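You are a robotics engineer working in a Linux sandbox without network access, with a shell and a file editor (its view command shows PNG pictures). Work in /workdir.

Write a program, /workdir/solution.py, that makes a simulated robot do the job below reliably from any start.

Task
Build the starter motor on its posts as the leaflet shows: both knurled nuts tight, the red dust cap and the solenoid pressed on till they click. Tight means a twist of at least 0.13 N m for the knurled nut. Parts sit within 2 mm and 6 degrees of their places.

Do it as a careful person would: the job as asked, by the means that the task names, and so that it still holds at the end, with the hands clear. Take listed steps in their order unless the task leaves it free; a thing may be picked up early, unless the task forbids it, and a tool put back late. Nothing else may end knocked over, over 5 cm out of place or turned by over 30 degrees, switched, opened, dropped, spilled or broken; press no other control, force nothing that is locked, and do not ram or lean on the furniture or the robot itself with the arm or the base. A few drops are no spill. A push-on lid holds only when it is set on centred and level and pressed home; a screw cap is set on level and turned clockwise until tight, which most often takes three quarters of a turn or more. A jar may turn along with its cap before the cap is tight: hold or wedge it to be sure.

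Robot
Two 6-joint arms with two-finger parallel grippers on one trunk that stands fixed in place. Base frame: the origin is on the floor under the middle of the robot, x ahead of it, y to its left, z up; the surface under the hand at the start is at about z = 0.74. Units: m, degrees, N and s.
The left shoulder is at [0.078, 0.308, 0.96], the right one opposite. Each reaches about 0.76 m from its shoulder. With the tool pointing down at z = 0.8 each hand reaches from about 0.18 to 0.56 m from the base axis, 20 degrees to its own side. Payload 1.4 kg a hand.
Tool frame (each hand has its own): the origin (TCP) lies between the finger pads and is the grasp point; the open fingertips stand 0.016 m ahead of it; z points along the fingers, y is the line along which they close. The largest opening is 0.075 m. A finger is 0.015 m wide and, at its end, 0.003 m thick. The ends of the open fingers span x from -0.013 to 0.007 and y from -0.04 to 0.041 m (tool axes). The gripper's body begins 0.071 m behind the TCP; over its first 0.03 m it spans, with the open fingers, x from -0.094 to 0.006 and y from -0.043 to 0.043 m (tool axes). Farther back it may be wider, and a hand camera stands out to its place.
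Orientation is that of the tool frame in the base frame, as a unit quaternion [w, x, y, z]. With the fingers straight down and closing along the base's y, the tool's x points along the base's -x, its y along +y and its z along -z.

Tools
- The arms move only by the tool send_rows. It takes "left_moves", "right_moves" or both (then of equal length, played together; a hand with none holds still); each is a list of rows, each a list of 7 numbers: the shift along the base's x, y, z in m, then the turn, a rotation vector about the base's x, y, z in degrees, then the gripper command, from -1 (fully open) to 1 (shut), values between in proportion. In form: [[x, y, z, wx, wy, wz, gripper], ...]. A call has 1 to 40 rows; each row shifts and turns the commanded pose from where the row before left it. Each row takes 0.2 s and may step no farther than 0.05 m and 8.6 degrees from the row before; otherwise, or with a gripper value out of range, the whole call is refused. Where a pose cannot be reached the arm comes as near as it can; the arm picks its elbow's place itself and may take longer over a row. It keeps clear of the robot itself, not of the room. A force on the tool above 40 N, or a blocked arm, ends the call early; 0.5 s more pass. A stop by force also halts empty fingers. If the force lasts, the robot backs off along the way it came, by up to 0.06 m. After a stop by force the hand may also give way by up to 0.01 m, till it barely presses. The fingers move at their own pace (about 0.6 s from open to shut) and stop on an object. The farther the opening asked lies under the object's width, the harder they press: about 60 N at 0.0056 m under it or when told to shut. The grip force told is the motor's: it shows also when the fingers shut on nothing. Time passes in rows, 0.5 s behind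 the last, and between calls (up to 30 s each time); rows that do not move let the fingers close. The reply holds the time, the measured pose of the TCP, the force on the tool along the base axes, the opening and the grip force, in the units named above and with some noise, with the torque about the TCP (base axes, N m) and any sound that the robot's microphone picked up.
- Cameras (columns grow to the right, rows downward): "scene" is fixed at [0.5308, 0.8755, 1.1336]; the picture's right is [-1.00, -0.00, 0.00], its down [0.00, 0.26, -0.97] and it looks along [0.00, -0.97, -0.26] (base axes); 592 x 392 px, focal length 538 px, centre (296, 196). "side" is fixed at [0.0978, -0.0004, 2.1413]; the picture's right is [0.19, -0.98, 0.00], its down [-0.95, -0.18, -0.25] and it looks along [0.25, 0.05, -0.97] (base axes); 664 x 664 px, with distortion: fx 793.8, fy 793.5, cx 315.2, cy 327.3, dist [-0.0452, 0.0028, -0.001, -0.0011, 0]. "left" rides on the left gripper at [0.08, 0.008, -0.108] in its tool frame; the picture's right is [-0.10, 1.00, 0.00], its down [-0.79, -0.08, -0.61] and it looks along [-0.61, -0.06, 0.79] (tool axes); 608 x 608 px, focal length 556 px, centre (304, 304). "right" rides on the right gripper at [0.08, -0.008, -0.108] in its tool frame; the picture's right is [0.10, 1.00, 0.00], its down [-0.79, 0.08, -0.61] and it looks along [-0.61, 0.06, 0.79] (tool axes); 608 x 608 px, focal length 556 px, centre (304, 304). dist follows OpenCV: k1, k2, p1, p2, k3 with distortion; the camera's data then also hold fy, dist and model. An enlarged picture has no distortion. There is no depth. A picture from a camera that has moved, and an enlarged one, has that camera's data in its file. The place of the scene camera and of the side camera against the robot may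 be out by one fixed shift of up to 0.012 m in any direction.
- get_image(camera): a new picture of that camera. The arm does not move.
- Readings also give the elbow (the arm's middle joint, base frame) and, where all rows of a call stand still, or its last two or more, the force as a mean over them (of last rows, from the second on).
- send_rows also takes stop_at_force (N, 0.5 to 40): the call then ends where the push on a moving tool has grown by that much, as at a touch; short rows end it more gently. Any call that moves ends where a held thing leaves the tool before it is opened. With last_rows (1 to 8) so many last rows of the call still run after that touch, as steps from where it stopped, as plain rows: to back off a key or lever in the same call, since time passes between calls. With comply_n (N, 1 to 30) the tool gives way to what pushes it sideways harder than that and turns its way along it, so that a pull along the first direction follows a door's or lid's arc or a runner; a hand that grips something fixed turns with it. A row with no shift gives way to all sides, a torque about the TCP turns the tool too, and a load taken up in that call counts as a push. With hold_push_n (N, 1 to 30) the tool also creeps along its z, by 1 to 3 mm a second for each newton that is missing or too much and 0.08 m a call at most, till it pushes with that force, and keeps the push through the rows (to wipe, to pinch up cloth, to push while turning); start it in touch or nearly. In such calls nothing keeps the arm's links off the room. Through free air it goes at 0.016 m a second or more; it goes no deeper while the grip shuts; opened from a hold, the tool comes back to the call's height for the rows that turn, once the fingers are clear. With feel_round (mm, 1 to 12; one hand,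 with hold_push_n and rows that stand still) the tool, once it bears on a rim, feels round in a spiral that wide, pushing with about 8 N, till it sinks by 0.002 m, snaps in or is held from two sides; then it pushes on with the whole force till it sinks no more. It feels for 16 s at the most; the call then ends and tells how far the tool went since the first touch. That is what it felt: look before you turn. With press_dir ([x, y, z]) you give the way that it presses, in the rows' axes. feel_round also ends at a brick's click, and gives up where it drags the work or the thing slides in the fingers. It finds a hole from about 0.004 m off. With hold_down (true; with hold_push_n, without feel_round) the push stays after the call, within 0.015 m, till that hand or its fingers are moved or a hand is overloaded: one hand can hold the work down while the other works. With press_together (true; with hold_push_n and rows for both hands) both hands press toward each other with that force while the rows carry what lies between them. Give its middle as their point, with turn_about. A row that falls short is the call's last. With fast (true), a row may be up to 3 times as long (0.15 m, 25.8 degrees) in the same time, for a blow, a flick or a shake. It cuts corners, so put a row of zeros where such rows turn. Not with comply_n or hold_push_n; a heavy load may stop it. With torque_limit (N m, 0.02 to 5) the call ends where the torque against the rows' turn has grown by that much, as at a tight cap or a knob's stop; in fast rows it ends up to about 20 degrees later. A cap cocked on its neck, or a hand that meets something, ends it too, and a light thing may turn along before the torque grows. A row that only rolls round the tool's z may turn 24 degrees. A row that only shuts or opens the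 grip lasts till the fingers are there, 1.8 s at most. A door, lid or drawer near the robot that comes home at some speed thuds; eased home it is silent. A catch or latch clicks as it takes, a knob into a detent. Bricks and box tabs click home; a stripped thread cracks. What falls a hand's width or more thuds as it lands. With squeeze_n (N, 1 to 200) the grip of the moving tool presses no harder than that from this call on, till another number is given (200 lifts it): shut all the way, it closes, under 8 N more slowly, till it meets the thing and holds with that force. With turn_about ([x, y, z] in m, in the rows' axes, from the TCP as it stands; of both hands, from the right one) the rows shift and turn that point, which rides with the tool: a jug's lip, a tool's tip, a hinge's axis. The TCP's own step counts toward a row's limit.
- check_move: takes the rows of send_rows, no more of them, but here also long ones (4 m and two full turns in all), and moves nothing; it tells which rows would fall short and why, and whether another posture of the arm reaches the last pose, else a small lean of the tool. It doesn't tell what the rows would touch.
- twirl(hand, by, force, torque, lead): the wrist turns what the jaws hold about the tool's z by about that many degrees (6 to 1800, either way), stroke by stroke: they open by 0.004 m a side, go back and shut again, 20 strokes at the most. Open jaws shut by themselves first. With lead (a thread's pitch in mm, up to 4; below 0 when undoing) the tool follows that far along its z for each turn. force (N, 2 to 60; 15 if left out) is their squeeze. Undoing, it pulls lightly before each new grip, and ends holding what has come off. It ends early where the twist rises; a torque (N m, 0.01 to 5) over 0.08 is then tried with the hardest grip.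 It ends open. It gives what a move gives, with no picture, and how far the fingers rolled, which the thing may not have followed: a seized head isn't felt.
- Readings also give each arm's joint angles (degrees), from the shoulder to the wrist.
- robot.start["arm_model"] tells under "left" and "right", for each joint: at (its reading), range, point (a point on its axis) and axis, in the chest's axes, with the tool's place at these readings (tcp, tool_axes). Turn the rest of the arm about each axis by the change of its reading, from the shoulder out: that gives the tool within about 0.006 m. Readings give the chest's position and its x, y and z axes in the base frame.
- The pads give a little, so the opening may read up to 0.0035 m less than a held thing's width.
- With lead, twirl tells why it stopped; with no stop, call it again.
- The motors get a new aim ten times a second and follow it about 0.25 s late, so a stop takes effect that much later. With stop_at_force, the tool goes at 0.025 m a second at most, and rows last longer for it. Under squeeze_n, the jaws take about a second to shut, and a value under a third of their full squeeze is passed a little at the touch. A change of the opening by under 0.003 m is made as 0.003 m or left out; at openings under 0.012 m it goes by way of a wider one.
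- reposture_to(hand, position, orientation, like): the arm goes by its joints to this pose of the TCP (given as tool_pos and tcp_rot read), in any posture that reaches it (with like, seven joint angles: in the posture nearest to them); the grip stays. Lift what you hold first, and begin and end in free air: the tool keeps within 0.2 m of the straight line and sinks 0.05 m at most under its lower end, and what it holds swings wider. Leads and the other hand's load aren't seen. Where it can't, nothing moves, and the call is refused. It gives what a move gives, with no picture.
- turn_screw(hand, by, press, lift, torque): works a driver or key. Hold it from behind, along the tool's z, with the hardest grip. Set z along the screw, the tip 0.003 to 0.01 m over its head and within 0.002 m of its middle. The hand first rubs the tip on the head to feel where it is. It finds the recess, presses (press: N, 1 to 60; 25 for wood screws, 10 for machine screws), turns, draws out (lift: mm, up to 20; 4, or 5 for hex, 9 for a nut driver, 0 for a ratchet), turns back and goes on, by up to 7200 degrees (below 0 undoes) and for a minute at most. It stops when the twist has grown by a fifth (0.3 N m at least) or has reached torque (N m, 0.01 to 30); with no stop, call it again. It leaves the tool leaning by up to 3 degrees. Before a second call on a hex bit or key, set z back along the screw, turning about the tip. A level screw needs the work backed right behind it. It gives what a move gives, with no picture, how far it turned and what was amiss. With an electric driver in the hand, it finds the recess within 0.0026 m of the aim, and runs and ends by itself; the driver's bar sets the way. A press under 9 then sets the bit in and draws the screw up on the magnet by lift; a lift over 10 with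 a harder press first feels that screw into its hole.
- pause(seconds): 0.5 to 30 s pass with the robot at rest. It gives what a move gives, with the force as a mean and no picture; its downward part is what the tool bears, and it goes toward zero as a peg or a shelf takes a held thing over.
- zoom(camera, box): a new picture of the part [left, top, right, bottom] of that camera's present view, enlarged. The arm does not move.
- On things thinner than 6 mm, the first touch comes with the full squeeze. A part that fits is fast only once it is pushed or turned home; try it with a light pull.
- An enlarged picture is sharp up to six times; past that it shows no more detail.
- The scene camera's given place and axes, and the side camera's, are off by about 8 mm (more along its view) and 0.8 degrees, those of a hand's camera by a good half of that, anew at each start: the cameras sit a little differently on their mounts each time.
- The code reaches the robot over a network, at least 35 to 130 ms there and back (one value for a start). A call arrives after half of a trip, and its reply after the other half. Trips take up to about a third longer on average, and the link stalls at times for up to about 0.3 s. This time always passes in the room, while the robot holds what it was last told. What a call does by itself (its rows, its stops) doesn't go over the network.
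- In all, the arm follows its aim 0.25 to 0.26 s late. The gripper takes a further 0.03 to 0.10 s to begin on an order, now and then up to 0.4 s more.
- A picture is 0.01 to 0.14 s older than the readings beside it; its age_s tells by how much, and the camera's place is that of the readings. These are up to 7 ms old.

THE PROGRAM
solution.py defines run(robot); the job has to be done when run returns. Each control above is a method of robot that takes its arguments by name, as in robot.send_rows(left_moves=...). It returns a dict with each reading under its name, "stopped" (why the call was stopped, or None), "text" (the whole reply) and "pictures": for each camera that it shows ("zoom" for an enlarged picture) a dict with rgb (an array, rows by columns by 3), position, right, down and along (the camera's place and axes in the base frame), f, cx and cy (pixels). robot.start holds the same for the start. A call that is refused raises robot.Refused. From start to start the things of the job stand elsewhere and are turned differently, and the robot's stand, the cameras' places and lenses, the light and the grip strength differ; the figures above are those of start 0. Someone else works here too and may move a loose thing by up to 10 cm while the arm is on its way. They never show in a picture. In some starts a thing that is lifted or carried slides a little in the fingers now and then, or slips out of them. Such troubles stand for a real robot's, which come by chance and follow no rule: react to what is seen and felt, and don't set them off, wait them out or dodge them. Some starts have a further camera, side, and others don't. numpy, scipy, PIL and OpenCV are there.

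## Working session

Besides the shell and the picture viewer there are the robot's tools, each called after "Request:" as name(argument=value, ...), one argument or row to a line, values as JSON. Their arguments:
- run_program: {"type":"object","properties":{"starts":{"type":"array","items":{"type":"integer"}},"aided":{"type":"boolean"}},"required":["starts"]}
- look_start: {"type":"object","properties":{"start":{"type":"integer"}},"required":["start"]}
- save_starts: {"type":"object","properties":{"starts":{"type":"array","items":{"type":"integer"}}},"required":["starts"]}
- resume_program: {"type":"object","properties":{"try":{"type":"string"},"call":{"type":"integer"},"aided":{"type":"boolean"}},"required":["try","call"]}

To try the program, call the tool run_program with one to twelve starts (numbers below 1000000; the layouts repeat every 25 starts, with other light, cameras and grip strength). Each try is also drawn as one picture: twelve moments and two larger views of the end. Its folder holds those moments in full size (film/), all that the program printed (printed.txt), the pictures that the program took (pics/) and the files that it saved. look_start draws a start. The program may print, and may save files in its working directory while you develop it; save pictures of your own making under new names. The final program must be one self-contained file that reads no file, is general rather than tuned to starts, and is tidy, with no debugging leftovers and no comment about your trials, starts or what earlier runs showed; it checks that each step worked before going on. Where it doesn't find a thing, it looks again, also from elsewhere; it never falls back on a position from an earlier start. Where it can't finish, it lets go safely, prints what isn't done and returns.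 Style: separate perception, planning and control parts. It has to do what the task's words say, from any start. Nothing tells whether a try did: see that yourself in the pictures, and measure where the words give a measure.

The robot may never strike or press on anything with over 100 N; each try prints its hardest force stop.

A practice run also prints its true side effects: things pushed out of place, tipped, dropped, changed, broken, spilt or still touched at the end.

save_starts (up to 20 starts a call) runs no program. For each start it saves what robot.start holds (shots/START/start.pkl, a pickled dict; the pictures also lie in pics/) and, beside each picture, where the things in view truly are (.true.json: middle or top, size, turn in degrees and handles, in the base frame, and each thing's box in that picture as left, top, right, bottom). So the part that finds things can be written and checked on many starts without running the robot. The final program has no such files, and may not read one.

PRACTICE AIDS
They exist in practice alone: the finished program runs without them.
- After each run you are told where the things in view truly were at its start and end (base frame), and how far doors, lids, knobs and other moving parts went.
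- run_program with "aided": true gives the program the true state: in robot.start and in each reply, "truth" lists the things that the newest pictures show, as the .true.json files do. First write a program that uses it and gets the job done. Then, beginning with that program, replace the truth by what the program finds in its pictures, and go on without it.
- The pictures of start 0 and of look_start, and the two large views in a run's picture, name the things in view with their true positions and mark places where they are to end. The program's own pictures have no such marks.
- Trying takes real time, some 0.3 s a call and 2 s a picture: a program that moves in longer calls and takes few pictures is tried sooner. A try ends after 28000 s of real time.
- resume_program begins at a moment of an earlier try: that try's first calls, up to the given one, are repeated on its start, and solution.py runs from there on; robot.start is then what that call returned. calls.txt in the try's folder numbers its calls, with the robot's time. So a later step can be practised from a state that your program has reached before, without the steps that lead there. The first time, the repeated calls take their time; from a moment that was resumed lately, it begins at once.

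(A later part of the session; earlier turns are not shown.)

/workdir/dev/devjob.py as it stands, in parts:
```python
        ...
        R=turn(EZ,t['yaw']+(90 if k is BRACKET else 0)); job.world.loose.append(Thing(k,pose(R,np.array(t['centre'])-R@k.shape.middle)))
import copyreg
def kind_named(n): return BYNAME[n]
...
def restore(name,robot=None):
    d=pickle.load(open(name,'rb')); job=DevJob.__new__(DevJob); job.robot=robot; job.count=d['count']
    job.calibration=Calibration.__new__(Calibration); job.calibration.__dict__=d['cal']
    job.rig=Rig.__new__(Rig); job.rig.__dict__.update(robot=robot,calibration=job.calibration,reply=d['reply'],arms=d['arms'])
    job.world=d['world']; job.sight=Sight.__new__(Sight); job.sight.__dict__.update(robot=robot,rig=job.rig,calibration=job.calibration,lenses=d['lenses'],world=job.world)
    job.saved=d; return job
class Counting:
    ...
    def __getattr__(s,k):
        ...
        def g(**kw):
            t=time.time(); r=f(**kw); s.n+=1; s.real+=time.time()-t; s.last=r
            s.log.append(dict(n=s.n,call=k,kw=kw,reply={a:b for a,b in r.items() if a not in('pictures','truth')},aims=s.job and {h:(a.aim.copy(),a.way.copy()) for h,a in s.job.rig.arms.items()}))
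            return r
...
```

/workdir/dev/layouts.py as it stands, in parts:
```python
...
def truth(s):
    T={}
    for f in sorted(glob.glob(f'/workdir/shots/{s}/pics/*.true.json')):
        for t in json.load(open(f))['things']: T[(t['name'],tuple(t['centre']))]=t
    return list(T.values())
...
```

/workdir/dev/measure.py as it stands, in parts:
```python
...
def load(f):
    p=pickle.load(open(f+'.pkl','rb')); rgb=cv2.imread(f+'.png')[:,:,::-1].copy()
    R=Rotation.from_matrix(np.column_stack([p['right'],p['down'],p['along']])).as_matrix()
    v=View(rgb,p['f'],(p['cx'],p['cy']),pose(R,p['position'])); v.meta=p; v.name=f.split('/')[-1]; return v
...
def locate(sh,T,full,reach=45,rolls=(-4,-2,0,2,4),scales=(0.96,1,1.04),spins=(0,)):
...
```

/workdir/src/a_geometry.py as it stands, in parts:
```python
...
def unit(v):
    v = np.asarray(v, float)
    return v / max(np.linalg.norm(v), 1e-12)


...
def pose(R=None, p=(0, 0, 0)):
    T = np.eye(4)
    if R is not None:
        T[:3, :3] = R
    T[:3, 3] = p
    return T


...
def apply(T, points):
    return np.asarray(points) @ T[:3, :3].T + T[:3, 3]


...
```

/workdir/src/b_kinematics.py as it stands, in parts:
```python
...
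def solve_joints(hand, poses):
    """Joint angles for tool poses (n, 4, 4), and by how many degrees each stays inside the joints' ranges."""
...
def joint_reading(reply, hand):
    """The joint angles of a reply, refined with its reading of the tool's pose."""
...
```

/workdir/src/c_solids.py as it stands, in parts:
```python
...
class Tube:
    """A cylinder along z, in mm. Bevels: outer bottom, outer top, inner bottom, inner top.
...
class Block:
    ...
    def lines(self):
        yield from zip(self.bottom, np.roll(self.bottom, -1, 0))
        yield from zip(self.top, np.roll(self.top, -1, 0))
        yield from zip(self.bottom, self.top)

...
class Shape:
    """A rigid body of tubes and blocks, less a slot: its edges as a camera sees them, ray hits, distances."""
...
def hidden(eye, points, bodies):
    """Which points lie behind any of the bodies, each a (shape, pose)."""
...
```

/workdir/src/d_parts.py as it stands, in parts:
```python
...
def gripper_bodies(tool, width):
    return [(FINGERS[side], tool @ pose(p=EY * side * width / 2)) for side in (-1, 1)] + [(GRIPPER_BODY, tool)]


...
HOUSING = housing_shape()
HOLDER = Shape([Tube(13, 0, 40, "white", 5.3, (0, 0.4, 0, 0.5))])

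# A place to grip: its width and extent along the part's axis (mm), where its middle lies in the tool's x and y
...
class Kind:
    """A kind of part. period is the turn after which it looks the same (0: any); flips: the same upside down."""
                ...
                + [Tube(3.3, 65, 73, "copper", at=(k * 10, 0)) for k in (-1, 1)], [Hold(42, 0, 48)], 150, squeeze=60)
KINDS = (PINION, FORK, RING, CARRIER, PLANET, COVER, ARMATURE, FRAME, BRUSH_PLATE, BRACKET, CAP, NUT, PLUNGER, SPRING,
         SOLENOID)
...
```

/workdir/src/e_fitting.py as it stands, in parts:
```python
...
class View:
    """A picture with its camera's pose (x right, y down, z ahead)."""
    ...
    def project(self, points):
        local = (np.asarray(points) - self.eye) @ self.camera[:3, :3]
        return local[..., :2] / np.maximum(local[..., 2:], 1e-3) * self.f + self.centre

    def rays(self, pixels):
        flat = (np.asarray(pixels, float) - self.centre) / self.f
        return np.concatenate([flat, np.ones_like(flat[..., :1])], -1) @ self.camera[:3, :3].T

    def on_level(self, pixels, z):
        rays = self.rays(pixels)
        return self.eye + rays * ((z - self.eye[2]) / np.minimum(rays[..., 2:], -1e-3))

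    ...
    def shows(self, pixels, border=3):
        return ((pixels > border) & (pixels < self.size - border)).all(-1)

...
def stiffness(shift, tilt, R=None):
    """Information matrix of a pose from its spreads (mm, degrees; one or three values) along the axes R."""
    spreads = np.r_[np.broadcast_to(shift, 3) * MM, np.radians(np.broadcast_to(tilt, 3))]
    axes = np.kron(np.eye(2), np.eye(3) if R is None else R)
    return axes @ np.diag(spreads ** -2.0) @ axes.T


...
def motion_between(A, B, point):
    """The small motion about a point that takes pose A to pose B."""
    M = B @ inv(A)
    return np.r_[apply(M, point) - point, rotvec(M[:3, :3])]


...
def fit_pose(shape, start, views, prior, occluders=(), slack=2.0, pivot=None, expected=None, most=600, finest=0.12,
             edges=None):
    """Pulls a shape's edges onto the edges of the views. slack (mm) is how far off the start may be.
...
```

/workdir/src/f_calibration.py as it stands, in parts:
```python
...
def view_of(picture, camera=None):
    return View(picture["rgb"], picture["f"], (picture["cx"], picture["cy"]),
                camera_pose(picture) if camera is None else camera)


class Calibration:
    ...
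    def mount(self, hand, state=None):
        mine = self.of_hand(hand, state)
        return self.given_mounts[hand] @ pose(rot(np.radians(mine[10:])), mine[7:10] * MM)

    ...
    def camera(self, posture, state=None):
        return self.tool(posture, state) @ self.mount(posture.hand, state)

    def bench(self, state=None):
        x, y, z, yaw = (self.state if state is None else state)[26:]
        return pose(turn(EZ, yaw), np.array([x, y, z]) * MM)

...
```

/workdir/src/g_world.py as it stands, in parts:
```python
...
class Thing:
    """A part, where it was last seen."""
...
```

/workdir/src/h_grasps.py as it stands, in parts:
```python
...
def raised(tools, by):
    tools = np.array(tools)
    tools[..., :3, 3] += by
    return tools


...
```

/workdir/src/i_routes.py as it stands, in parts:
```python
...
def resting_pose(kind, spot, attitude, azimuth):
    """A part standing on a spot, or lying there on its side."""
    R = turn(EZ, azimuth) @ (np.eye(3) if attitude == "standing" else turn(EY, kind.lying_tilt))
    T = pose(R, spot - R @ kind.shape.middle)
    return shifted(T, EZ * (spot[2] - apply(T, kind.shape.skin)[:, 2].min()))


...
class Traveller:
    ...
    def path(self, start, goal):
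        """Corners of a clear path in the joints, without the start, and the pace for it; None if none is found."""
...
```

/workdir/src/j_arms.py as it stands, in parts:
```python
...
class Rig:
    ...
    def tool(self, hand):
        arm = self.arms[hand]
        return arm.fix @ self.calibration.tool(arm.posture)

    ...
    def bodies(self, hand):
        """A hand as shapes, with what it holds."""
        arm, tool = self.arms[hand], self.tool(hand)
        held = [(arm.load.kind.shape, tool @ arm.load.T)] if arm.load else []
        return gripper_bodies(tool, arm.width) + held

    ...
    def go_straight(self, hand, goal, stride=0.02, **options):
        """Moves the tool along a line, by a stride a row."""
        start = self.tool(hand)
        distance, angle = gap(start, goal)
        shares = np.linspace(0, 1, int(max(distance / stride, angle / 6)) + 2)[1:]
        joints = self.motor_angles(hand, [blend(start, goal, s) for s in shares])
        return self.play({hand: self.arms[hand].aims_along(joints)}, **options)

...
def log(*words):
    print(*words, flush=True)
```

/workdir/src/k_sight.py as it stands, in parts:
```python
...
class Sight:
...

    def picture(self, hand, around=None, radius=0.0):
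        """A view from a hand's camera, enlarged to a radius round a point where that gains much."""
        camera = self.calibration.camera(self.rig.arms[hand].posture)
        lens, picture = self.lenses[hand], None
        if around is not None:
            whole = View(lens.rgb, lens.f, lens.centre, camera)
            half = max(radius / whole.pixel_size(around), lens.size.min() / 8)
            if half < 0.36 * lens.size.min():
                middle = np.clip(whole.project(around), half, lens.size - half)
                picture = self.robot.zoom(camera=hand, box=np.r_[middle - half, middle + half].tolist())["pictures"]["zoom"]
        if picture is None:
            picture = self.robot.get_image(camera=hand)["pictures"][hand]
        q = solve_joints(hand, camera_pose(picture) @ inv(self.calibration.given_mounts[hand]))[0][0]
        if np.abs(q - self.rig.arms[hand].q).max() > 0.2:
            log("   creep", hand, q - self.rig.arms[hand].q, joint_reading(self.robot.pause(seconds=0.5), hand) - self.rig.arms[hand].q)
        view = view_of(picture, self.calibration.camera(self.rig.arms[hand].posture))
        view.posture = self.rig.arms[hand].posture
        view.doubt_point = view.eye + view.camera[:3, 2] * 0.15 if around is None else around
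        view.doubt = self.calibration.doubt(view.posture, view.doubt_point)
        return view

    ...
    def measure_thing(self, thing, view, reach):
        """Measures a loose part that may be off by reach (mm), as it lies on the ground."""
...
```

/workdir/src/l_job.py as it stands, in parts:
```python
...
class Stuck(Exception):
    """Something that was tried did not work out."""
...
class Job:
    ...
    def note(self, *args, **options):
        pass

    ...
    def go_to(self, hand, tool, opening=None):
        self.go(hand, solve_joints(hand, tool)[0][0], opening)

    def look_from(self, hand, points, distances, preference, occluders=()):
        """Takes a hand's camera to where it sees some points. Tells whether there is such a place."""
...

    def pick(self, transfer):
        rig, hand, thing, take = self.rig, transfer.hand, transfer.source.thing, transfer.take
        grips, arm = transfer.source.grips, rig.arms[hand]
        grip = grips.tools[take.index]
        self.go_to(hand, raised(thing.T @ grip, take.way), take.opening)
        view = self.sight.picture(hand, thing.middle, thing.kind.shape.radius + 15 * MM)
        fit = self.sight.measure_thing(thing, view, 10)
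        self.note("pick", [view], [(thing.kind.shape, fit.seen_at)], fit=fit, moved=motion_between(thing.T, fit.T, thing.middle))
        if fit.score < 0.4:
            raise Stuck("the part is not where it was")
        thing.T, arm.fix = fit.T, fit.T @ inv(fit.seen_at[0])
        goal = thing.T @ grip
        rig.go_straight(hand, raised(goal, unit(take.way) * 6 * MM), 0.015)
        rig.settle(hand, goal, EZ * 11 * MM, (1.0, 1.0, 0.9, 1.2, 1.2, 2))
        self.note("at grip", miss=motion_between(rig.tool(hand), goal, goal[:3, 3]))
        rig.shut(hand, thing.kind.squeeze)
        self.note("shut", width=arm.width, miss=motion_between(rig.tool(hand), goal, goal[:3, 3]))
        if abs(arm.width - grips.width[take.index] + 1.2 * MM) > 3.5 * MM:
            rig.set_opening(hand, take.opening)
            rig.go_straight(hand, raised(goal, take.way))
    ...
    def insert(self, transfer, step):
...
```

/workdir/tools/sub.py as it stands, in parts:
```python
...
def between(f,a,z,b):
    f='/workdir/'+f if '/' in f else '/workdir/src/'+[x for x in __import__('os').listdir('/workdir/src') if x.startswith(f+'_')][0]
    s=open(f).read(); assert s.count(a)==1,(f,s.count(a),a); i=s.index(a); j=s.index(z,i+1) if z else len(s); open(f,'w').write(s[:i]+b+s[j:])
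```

View /workdir/runs/018_start12/n/001_pick.jpg

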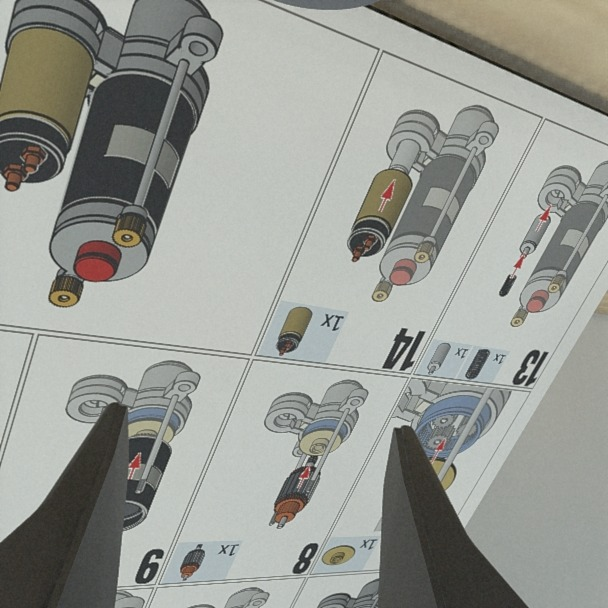

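```bash
cd /workdir; python - <<'E'
import sys; sys.path.insert(0,'tools'); from sub import *
between('k','        q = solve_joints(hand, camera_pose','        view = view_of(picture, self','')
sub('k','''    def picture(self''','''    def would_show(self, hand, tool, point):
        lens = self.lenses[hand]
        view = View(lens.rgb, lens.f, lens.centre, tool @ self.calibration.mount(hand))
        return view.shows(view.project(point), 70)

    def picture(self''')
sub('l','''        view = self.sight.picture(hand, thing.middle, thing''','''        nearer = [raised(thing.T @ grip, unit(take.way) * d) for d in np.arange(min(np.linalg.norm(take.way), 0.05), 0.012, -0.004)]
        lookout = next((tool for tool in nearer if self.sight.would_show(hand, tool, thing.middle)), nearer[-1])
        if gap(lookout, rig.tool(hand))[0] > 8 * MM:
            rig.go_straight(hand, lookout, 0.02, rest=1)
        view = self.sight.picture(hand, thing.middle, thing''')
E
```

```text
(no output)
```

Request:
run_program(
  starts=[12],
  aided=true,
)

```text
start 12: the program ran to its end; ended at 32 s after 17 calls; force stops 0; side effects: none; picture: runs/019_start12/film.png
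truly, at the start (base frame, m): pinion drive middle [0.624, 0.023, 0.761], turned -26.0 degrees; shift fork middle [0.6, 0.102, 0.76], turned 170.0 degrees; ring gear middle [0.332, 0.312, 0.762], turned 48.0 degrees; planet carrier middle [0.458, -0.085, 0.785], turned -14.0 degrees; planet gear middle [0.65, -0.07, 0.744], turned -172.0 degrees; planet gear middle [0.577, 0.041, 0.756], turned 63.0 degrees; planet gear middle [0.276, -0.086, 0.744], turned 23.0 degrees; gear cover plate middle [0.637, 0.171, 0.746], turned -16.0 degrees; starter armature middle [0.29, 0.138, 0.791], turned 11.0 degrees; field frame middle [0.552, 0.268, 0.792], turned -90.0 degrees; brush plate middle [0.395, 0.151, 0.759], turned -155.0 degrees; end bracket middle [0.438, 0.314, 0.764], turned -174.0 degrees; solenoid plunger middle [0.304, -0.274, 0.762], turned -178.0 degrees; return spring middle [0.563, -0.14, 0.763], turned -96.0 degrees; knurled nut middle [0.508, -0.102, 0.758], turned -40.0 degrees; knurled nut middle [0.276, -0.179, 0.746], turned 28.0 degrees
truly, at the end (base frame, m): pinion drive middle [0.624, 0.023, 0.761], turned -26.0 degrees; shift fork middle [0.6, 0.102, 0.76], turned 170.0 degrees; ring gear middle [0.332, 0.312, 0.762], turned 48.0 degrees; planet carrier middle [0.458, -0.085, 0.785], turned -14.0 degrees; planet gear middle [0.65, -0.07, 0.744], turned -172.0 degrees; planet gear middle [0.577, 0.041, 0.756], turned 63.0 degrees; planet gear middle [0.276, -0.086, 0.744], turned 23.0 degrees; gear cover plate middle [0.637, 0.171, 0.746], turned -16.0 degrees; starter armature middle [0.29, 0.138, 0.791], turned 11.0 degrees; field frame middle [0.552, 0.268, 0.792], turned -90.0 degrees; brush plate middle [0.395, 0.151, 0.759], turned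 -155.0 degrees; end bracket middle [0.438, 0.314, 0.764], turned -174.0 degrees; solenoid plunger middle [0.304, -0.274, 0.762], turned -178.0 degrees; return spring middle [0.563, -0.14, 0.763], turned -96.0 degrees; knurled nut middle [0.508, -0.102, 0.758], turned -40.0 degrees; knurled nut middle [0.276, -0.179, 0.746], turned 28.0 degrees
```

```bash
cd /workdir; cat runs/019_start12/notes.txt | tail -12 | cut -c1-200; ls runs/019_start12/n
```

```text
  1 32.3 pick score [0.21] n [286] moved [ 2.06 -7.87 -0.1  -3.35  1.98  0.04]
Traceback (most recent call last):
  File "/workdir/dev/devjob.py", line 69, in drive
    if i<last: job.build(STEPS[i])
               ~~~~~~~~~^^^^^^^^^^
  File "/workdir/src/l_job.py", line 265, in build
    self.pick(transfer)
    ~~~~~~~~~^^^^^^^^^^
  File "/workdir/src/l_job.py", line 119, in pick
    raise Stuck("the part is not where it was")
l_job.Stuck: the part is not where it was

001_pick.jpg
```

View /workdir/runs/019_start12/n/001_pick.jpg

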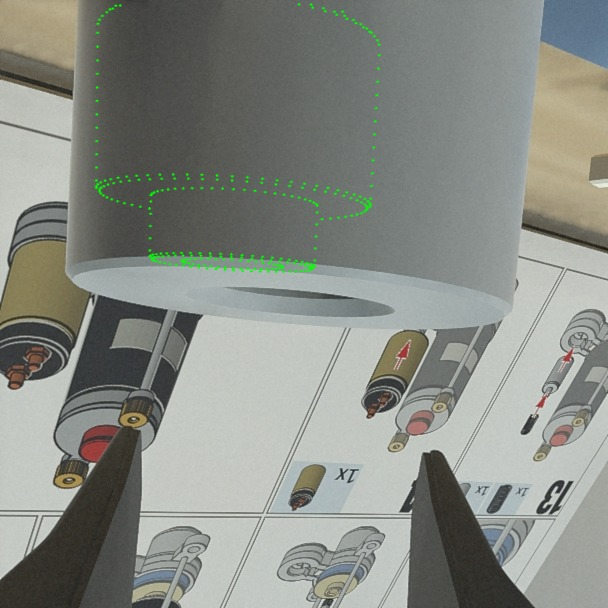

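```bash
cd /workdir; ls runs/019_start12/pics; cat tools/montage.py; python - <<'E'
import cv2,glob,numpy as np
f=sorted(glob.glob('/workdir/runs/019_start12/pics/*.png')); f=[x for x in f if '000_' not in x][:6]
ims=[cv2.imread(x) for x in f]; cv2.imwrite('/workdir/scratch/m.jpg',np.vstack([np.hstack(ims[:3]),np.hstack(ims[3:])]))
E
```

```text
000_left.json
000_left.png
000_right.json
000_right.png
000_scene.json
000_scene.png
000_side.json
000_side.png
003_left.json
003_left.png
006_left.json
006_left.png
008_left.json
008_left.png
012_right.json
012_right.png
015_right.json
015_right.png
017_right.json
017_right.png
021_zoom.json
021_zoom.png
import sys, cv2, numpy as np
def montage(files, cols, out, scale=1.0, labels=None):
    ims=[cv2.imread(f) if isinstance(f,str) else f for f in files]
    ims=[(i if i is not None else np.zeros((10,10,3),np.uint8)) for i in ims]
    ims=[cv2.resize(i,None,fx=scale,fy=scale,interpolation=cv2.INTER_AREA if scale<1 else cv2.INTER_CUBIC) for i in ims]
    h=max(i.shape[0] for i in ims); w=max(i.shape[1] for i in ims)
    rows=(len(ims)+cols-1)//cols
    M=np.zeros((rows*h,cols*w,3),np.uint8)
    for k,i in enumerate(ims):
        r,c=divmod(k,cols); M[r*h:r*h+i.shape[0],c*w:c*w+i.shape[1]]=i
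        lab=labels[k] if labels else (files[k][-28:] if isinstance(files[k],str) else '')
        cv2.putText(M,lab,(c*w+3,r*h+13),0,0.45,(0,255,255),1)
    cv2.imwrite(out,M)
if __name__=='__main__':
    montage(sys.argv[4:],int(sys.argv[2]),sys.argv[1],float(sys.argv[3]))
```

View /workdir/scratch/m.jpg

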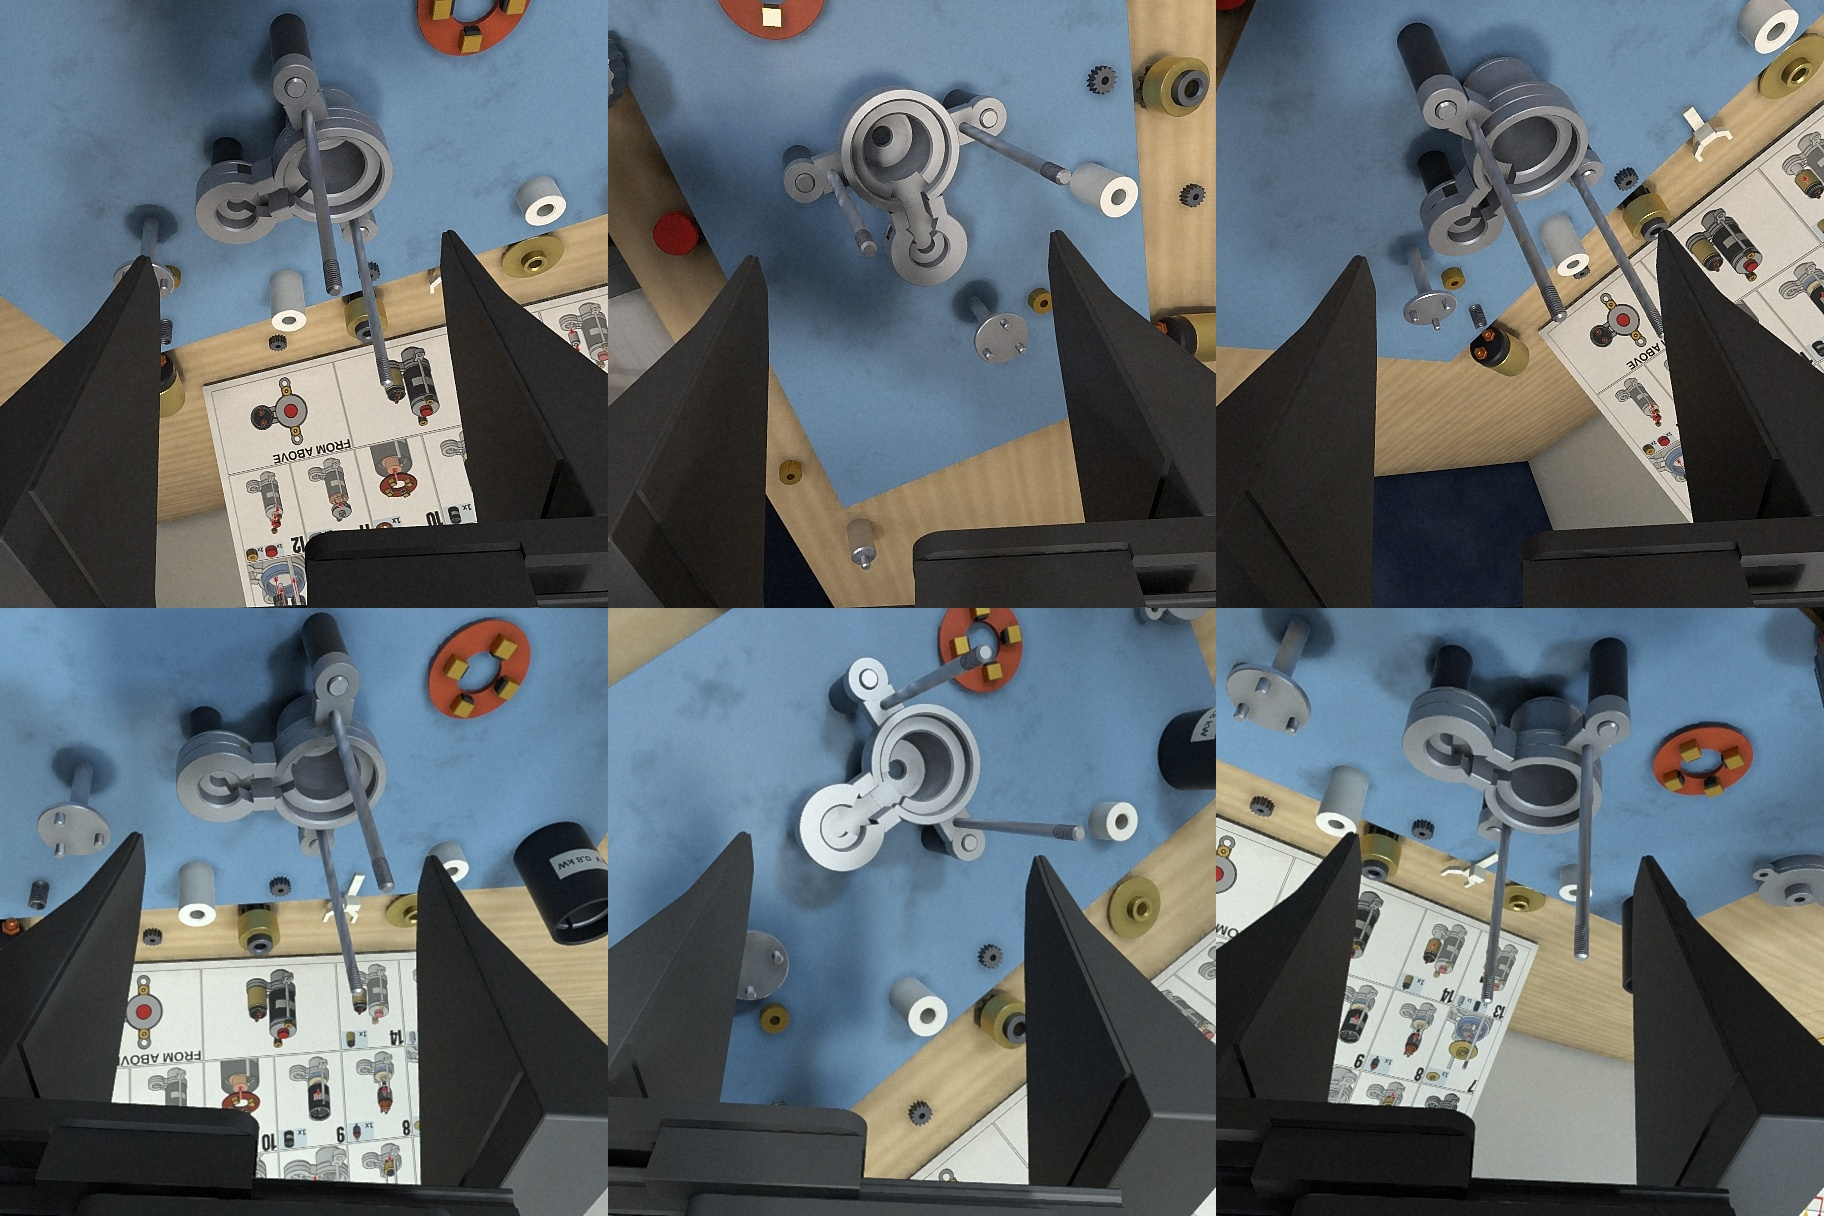

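```bash
cd /workdir; cat >> dev/devjob.py <<'E'
import glob,json
def views_of_run(run,cal):
    """all hand-camera pictures of a run (not resumed) with poses by a calibration"""
    d='/workdir/runs/'+run; L=pickle.load(open(d+'/log.pkl','rb')); files=[f for f in sorted(glob.glob(d+'/pics/*.png')) if '/000_' not in f]; out=[]; last=None
    for e in L:
        if e['call'] in('get_image','zoom'):
            f=files.pop(0); j=json.load(open(f[:-4]+'.json')); h=e['kw']['camera']
            if h not in HANDS: continue
            p=e.get('postures',{}).get(h) or Posture(h,joint_reading(last,h),0)
            v=View(cv2.imread(f)[:,:,::-1].copy(),j['f'],(j['cx'],j['cy']),cal.camera(p)); v.posture=p; v.width=last[h+'_width']; v.file=f; out.append(v)
        elif 'left_width' in e['reply']: last=e['reply']
    return out
E
sed -i 's/aims=s.job and/postures=s.job and {h:a.posture for h,a in s.job.rig.arms.items()},aims=s.job and/' dev/devjob.py
cat > scratch/h1.py <<'E'
import sys,os; sys.path.insert(0,'/workdir/dev'); os.chdir('/workdir/scratch')
from devjob import *
job=restore('/workdir/runs/019_start12/crash.pkl'); V=views_of_run('019_start12',job.calibration); B=job.world.bench
def tri(obs):
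    A=np.zeros((3,3)); b=np.zeros(3)
    for k,px in obs:
        d=unit(V[k].rays(px)); P=np.eye(3)-np.outer(d,d); A+=P; b+=P@V[k].eye
    return np.linalg.solve(A,b)
a=tri([(0,(289,320)),(1,(510,196)),(2,(357,265)),(3,(197,305)),(4,(320,408))]); b=tri([(0,(545,208)),(2,(561,32)),(4,(513,213))])
print(apply(inv(B),a)*1e3,apply(inv(B),b)*1e3,a,b)
print('cap',V[1].on_level((67,234),.752),'sol',V[2].on_level((284,350),.761),V[1].on_level((590,340),.761))
for p,h0 in((a,None),(b,None)):
    res=[]
    for r in(11.5,12,12.5,13,13.5):
      for h in np.round((p[2]-B[2,3])*1e3)+np.arange(-2,3):
        sh=Shape([Tube(r,0,h,'white',5.4,(0,.5,0,.8))]); f=fit_pose(sh,pose(None,[p[0],p[1],B[2,3]]),V[:6],stiffness((3,3,.3),.1),slack=2); res.append((round(f.score,3),r,h))
    print(sorted(res)[::-1][:5])
E
python scratch/h1.py
```

```text
[130.55 -80.17  41.26] [122.01 118.8   20.92] [ 0.56 -0.02  0.79] [0.54 0.18 0.77]
cap [0.28 0.04 0.75] sol [ 0.63 -0.19  0.76] [ 0.64 -0.19  0.76]
[(np.float64(0.839), 13.5, np.float64(41.0)), (np.float64(0.837), 13.5, np.float64(42.0)), (np.float64(0.813), 13, np.float64(42.0)), (np.float64(0.808), 13.5, np.float64(43.0)), (np.float64(0.791), 13, np.float64(41.0))]
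[(np.float64(0.715), 13.5, np.float64(21.0)), (np.float64(0.714), 13.5, np.float64(22.0)), (np.float64(0.675), 13.5, np.float64(23.0)), (np.float64(0.668), 13.5, np.float64(20.0)), (np.float64(0.635), 13, np.float64(22.0))]
```

```bash
cd /workdir; python - <<'E'
import sys; sys.path.insert(0,'tools'); from sub import *
sub('d','''HOLDER = Shape([Tube(13, 0, 40, "white", 5.3, (0, 0.4, 0, 0.5))])
''','')
sub('d','''KINDS = (PINION''','''HOLDERS = [Kind("holder", [Tube(13.7, 0, height, "white", 5.5, (0, 0.5, 0, 0.8))], [], 0, lying_tilt=0)
           for height in (41.5, 21.5)]
KINDS = (PINION''')
sub('dev/devjob.py','''import copyreg''','''    if abs(truth[0]['centre'][0]-.624)<.002:
        w=job.world; w.fixtures=[(k.shape,w.bench@pose(None,p)) for k,p in zip(HOLDERS,((.1305,-.0802,0),(.122,.1188,0)))]
        w.loose+=[Thing(CAP,pose(None,(.279,.04,.7395))),Thing(SOLENOID,resting_pose(SOLENOID,np.array([.635,-.19,.7395]),'lying',180))]
import copyreg''')
E
```

```text
(no output)
```

Request:
run_program(
  starts=[12],
  aided=true,
)

```text
start 12: the program ran to its end; ended at 33 s after 17 calls; force stops 0; side effects: none; picture: runs/020_start12/film.png
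truly, at the start (base frame, m): pinion drive middle [0.624, 0.023, 0.761], turned -26.0 degrees; shift fork middle [0.6, 0.102, 0.76], turned 170.0 degrees; ring gear middle [0.332, 0.312, 0.762], turned 48.0 degrees; planet carrier middle [0.458, -0.085, 0.785], turned -14.0 degrees; planet gear middle [0.65, -0.07, 0.744], turned -172.0 degrees; planet gear middle [0.577, 0.041, 0.756], turned 63.0 degrees; planet gear middle [0.276, -0.086, 0.744], turned 23.0 degrees; gear cover plate middle [0.637, 0.171, 0.746], turned -16.0 degrees; starter armature middle [0.29, 0.138, 0.791], turned 11.0 degrees; field frame middle [0.552, 0.268, 0.792], turned -90.0 degrees; brush plate middle [0.395, 0.151, 0.759], turned -155.0 degrees; end bracket middle [0.438, 0.314, 0.764], turned -174.0 degrees; solenoid plunger middle [0.304, -0.274, 0.762], turned -178.0 degrees; return spring middle [0.563, -0.14, 0.763], turned -96.0 degrees; knurled nut middle [0.508, -0.102, 0.758], turned -40.0 degrees; knurled nut middle [0.276, -0.179, 0.746], turned 28.0 degrees
truly, at the end (base frame, m): pinion drive middle [0.624, 0.023, 0.761], turned -26.0 degrees; shift fork middle [0.6, 0.102, 0.76], turned 170.0 degrees; ring gear middle [0.332, 0.312, 0.762], turned 48.0 degrees; planet carrier middle [0.458, -0.085, 0.785], turned -14.0 degrees; planet gear middle [0.65, -0.07, 0.744], turned -172.0 degrees; planet gear middle [0.577, 0.041, 0.756], turned 63.0 degrees; planet gear middle [0.276, -0.086, 0.744], turned 23.0 degrees; gear cover plate middle [0.637, 0.171, 0.746], turned -16.0 degrees; starter armature middle [0.29, 0.138, 0.791], turned 11.0 degrees; field frame middle [0.552, 0.268, 0.792], turned -90.0 degrees; brush plate middle [0.395, 0.151, 0.759], turned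 -155.0 degrees; end bracket middle [0.438, 0.314, 0.764], turned -174.0 degrees; solenoid plunger middle [0.304, -0.274, 0.762], turned -178.0 degrees; return spring middle [0.563, -0.14, 0.763], turned -96.0 degrees; knurled nut middle [0.508, -0.102, 0.758], turned -40.0 degrees; knurled nut middle [0.276, -0.179, 0.746], turned 28.0 degrees
```

```bash
cd /workdir; tail -11 runs/020_start12/notes.txt | head -3 | cut -c1-200; python - <<'E'
import sys; sys.path.insert(0,'tools'); from sub import *
between('k','    def would_show','    def picture(','''    def would_show(self, hand, tool, width, thing):
        """The share of a loose part that a hand's camera would see from a pose."""
        lens = self.lenses[hand]
        view = View(lens.rgb, lens.f, lens.centre, tool @ self.calibration.mount(hand))
        points = apply(thing.T, thing.kind.shape.skin[::len(thing.kind.shape.skin) // 60 + 1])
        occluders = self.world.bodies(without=thing) + gripper_bodies(tool, width)
        return (view.shows(view.project(points), 25) & ~hidden(view.eye, points, occluders)).mean()

''')
between('l','''        self.go_to(hand, raised(thing.T @ grip, take.way)''','''        goal = thing.T @ grip''','''        nearer = [raised(thing.T @ grip, unit(take.way) * d) for d in np.arange(min(np.linalg.norm(take.way), 0.05), 0.012, -0.005)]
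        shares = [self.sight.would_show(hand, tool, take.opening, thing) for tool in nearer]
        if max(shares) < 0.5:
            self.inspect(hand, thing)
        self.go_to(hand, raised(thing.T @ grip, take.way), take.opening)
        if max(shares) >= 0.5:
            lookout = next(tool for tool, share in zip(nearer, shares) if share > max(shares) - 0.1)
            if gap(lookout, rig.tool(hand))[0] > 8 * MM:
                rig.go_straight(hand, lookout, 0.02, rest=1)
            self.locate(hand, thing)
''')
sub('l','''    def pick(self, transfer):''','''    def locate(self, hand, thing):
        """Measures a loose part from where a hand's camera is."""
        view = self.sight.picture(hand, thing.middle, thing.kind.shape.radius + 15 * MM)
        fit = self.sight.measure_thing(thing, view, 10)
        self.note("locate", [view], [(thing.kind.shape, fit.seen_at)], fit=fit, moved=motion_between(thing.T, fit.T, thing.middle))
        if fit.score < 0.4:
            raise Stuck("the part is not where it was")
        thing.T, self.rig.arms[hand].fix = fit.T, fit.T @ inv(fit.seen_at[0])

    def inspect(self, hand, thing):
        points = apply(thing.T, thing.kind.shape.skin[::len(thing.kind.shape.skin) // 20 + 1])
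        if not self.look_from(hand, points, (0.18, 0.23, 0.3), lambda lines: 4 * np.linalg.norm(lines, axis=1)
                              + np.abs(lines[:, 2] / np.linalg.norm(lines, axis=1) + 0.75), self.world.bodies(without=thing)):
            raise Stuck("the part can't be seen")
        self.locate(hand, thing)

    def pick(self, transfer):''')
E
```

```text
Traceback (most recent call last):
  File "/workdir/dev/devjob.py", line 72, in drive
    if i<last: job.build(STEPS[i])
```

Request:
run_program(
  starts=[12],
  aided=true,
)

```text
start 12: the program ran to its end; ended at 90 s after 74 calls; force stops 0; side effects: none; picture: runs/021_start12/film.png
truly, at the start (base frame, m): pinion drive middle [0.624, 0.023, 0.761], turned -26.0 degrees; shift fork middle [0.6, 0.102, 0.76], turned 170.0 degrees; ring gear middle [0.332, 0.312, 0.762], turned 48.0 degrees; planet carrier middle [0.458, -0.085, 0.785], turned -14.0 degrees; planet gear middle [0.65, -0.07, 0.744], turned -172.0 degrees; planet gear middle [0.577, 0.041, 0.756], turned 63.0 degrees; planet gear middle [0.276, -0.086, 0.744], turned 23.0 degrees; gear cover plate middle [0.637, 0.171, 0.746], turned -16.0 degrees; starter armature middle [0.29, 0.138, 0.791], turned 11.0 degrees; field frame middle [0.552, 0.268, 0.792], turned -90.0 degrees; brush plate middle [0.395, 0.151, 0.759], turned -155.0 degrees; end bracket middle [0.438, 0.314, 0.764], turned -174.0 degrees; solenoid plunger middle [0.304, -0.274, 0.762], turned -178.0 degrees; return spring middle [0.563, -0.14, 0.763], turned -96.0 degrees; knurled nut middle [0.508, -0.102, 0.758], turned -40.0 degrees; knurled nut middle [0.276, -0.179, 0.746], turned 28.0 degrees
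truly, at the end (base frame, m): pinion drive middle [0.426, 0.055, 0.785], turned 15.0 degrees; shift fork middle [0.6, 0.102, 0.76], turned 170.0 degrees; ring gear middle [0.332, 0.312, 0.762], turned 48.0 degrees; planet carrier middle [0.458, -0.085, 0.785], turned -14.0 degrees; planet gear middle [0.65, -0.07, 0.744], turned -172.0 degrees; planet gear middle [0.577, 0.041, 0.756], turned 63.0 degrees; planet gear middle [0.276, -0.086, 0.744], turned 23.0 degrees; gear cover plate middle [0.637, 0.171, 0.746], turned -16.0 degrees; starter armature middle [0.29, 0.138, 0.791], turned 11.0 degrees; field frame middle [0.552, 0.268, 0.792], turned -90.0 degrees; brush plate middle [0.395, 0.151, 0.759], turned -155.0 degrees; end bracket middle [0.438, 0.314, 0.764], turned -174.0 degrees; solenoid plunger middle [0.304, -0.274, 0.762], turned -178.0 degrees; return spring middle [0.563, -0.14, 0.763], turned -96.0 degrees; knurled nut middle [0.508, -0.102, 0.758], turned -40.0 degrees; knurled nut middle [0.276, -0.179, 0.746], turned 28.0 degrees
```

```bash
cd /workdir; tail -n +10 runs/021_start12/notes.txt | cut -c1-250; ls runs/021_start12/n
```

```text
 751.41   0.67]
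STEP 0 call 14 real 21 in calls 17
== pinion drive right cost 3.1 tilt 60 lift 0.013000000000000001 direct t 24.1
  1 32.0 locate score [0.72] n [370] moved [ 0.17  1.99 -0.13 -0.16  0.45 -0.02]
  2 39.6 at grip miss [-0.74 -1.62 -0.17 -0.3   0.68  0.81]
  3 41.0 shut width 0.0212 miss [-3.25 -2.41 -2.91 -0.79  1.32  0.87]
  4 42.0 lifted miss [ 2.48  1.25  7.42  0.39 -0.65  0.03] grams (158, np.float64(0.83))
  5 43.5 out grams (207, np.float64(0.82))
  6 56.5 above grams (184, np.float64(0.97))
  7 61.2 load score [0.75 0.86] n [205 168] anchors [(np.float64(0.76), np.float64(826.0)), (np.float64(0.8), np.float64(1065.0))] moved [ 0.05 -1.38  1.52  1.12 -0.6   0.13] sd [0.23 0.21 0.12 0.31 0.33 1.62]
  8 61.2 miss miss [ 0.54  4.05 -2.6  -0.29 -0.1  -0.26] foot [ 0.08 -3.6  45.1 ]
  9 66.3 settled done False foot [ 0.82  0.79 40.61]
 10 66.3 load score [0.74 0.85] n [190 129] anchors [(np.float64(0.77), np.float64(781.0)), (np.float64(0.8), np.float64(1044.0))] moved [ 0.28 -0.05  0.   -0.01 -0.35  0.11] sd [0.24 0.22 0.12 0.32 0.32 0.8 ]
 11 66.3 miss miss [-0.75 -0.16  2.15 -1.53  1.31 -1.49] foot [ 1.42  0.6  40.35]
 12 71.5 settled done False foot [ 1.65 -0.23 40.33]
 13 71.5 load score [0.71 0.8 ] n [189 129] anchors [(np.float64(0.76), np.float64(786.0)), (np.float64(0.79), np.float64(1062.0))] moved [-0.04  0.08 -0.02  0.05  0.12 -0.02] sd [0.25 0.22 0.12 0.32 0.33 0.8 ]
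 14 71.5 miss miss [-0.57  0.79  2.89 -1.62 -0.41  0.43] foot [ 1.22 -0.35 39.61]
 15 76.8 settled done False foot [ 0.48  1.54 43.12]
 16 76.8 load score [0.7  0.84] n [207 160] anchors [(np.float64(0.76), np.float64(791.0)), (np.float64(0.81), np.float64(1018.0))] moved [ 0.04 -0.06  0.04 -0.04 -0.07  0.02] sd [0.23 0.21 0.12 0.31 0.31 0.8 ]
 17 76.8 miss miss [-0.07 -0.72 -0.86 -2.14 -0.48  0.21] foot [ 0.75  1.17 43.36]
 18 81.9 settled done False foot [ 0.5   0.08 42.86]
 19 82.7 glide foot [ 1.03 -0.27 41.89] strain [ 0.05  0.22 -0.32 -0.43 -0.09  0.16]
 20 83.4 glide foot [-0.03 -1.08 37.46] strain [ 0.07  0.32 -0.41 -0.21 -0.05  0.17]
 21 84.4 down foot [-1.22  0.15 30.4 ] strain [ 0.    0.23 -0.22 -0.35  0.   -0.2 ]
 22 85.4 down foot [-0.32  0.01 26.25] strain [ 0.06  0.6  -0.01 -0.87  0.04 -0.21]
 23 86.2 down foot [-0.7   0.88 25.47] strain [-0.03  0.7   0.11 -0.9   0.01 -0.43]
 24 86.2 load score [0.78 0.82] n [ 51 105] anchors [(np.float64(0.76), np.float64(654.0)), (np.float64(0.8), np.float64(1040.0))] moved [-0.18  0.27 -0.22  0.12  0.28 -0.09] sd [0.48 0.38 0.16 0.57 0.57 0.82]
 25 89.6 after
STEP 1 call 74 real 111 in calls 99
Traceback (most recent call last):
  File "/workdir/dev/devjob.py", line 72, in drive
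    if i<last: job.build(STEPS[i])
               ~~~~~~~~~^^^^^^^^^^
  File "/workdir/src/l_job.py", line 276, in build
    raise Stuck("no way to grip")
l_job.Stuck: no way to grip

001_locate.jpg
007_load.jpg
010_load.jpg
013_load.jpg
016_load.jpg
024_load.jpg
025_after.jpg
```

```bash
cd /workdir; python tools/montage.py scratch/m.jpg 1 1 runs/021_start12/n/007_load.jpg runs/021_start12/n/025_after.jpg; ls runs | tail -3
```

```text
019_start12
020_start12
021_start12
```

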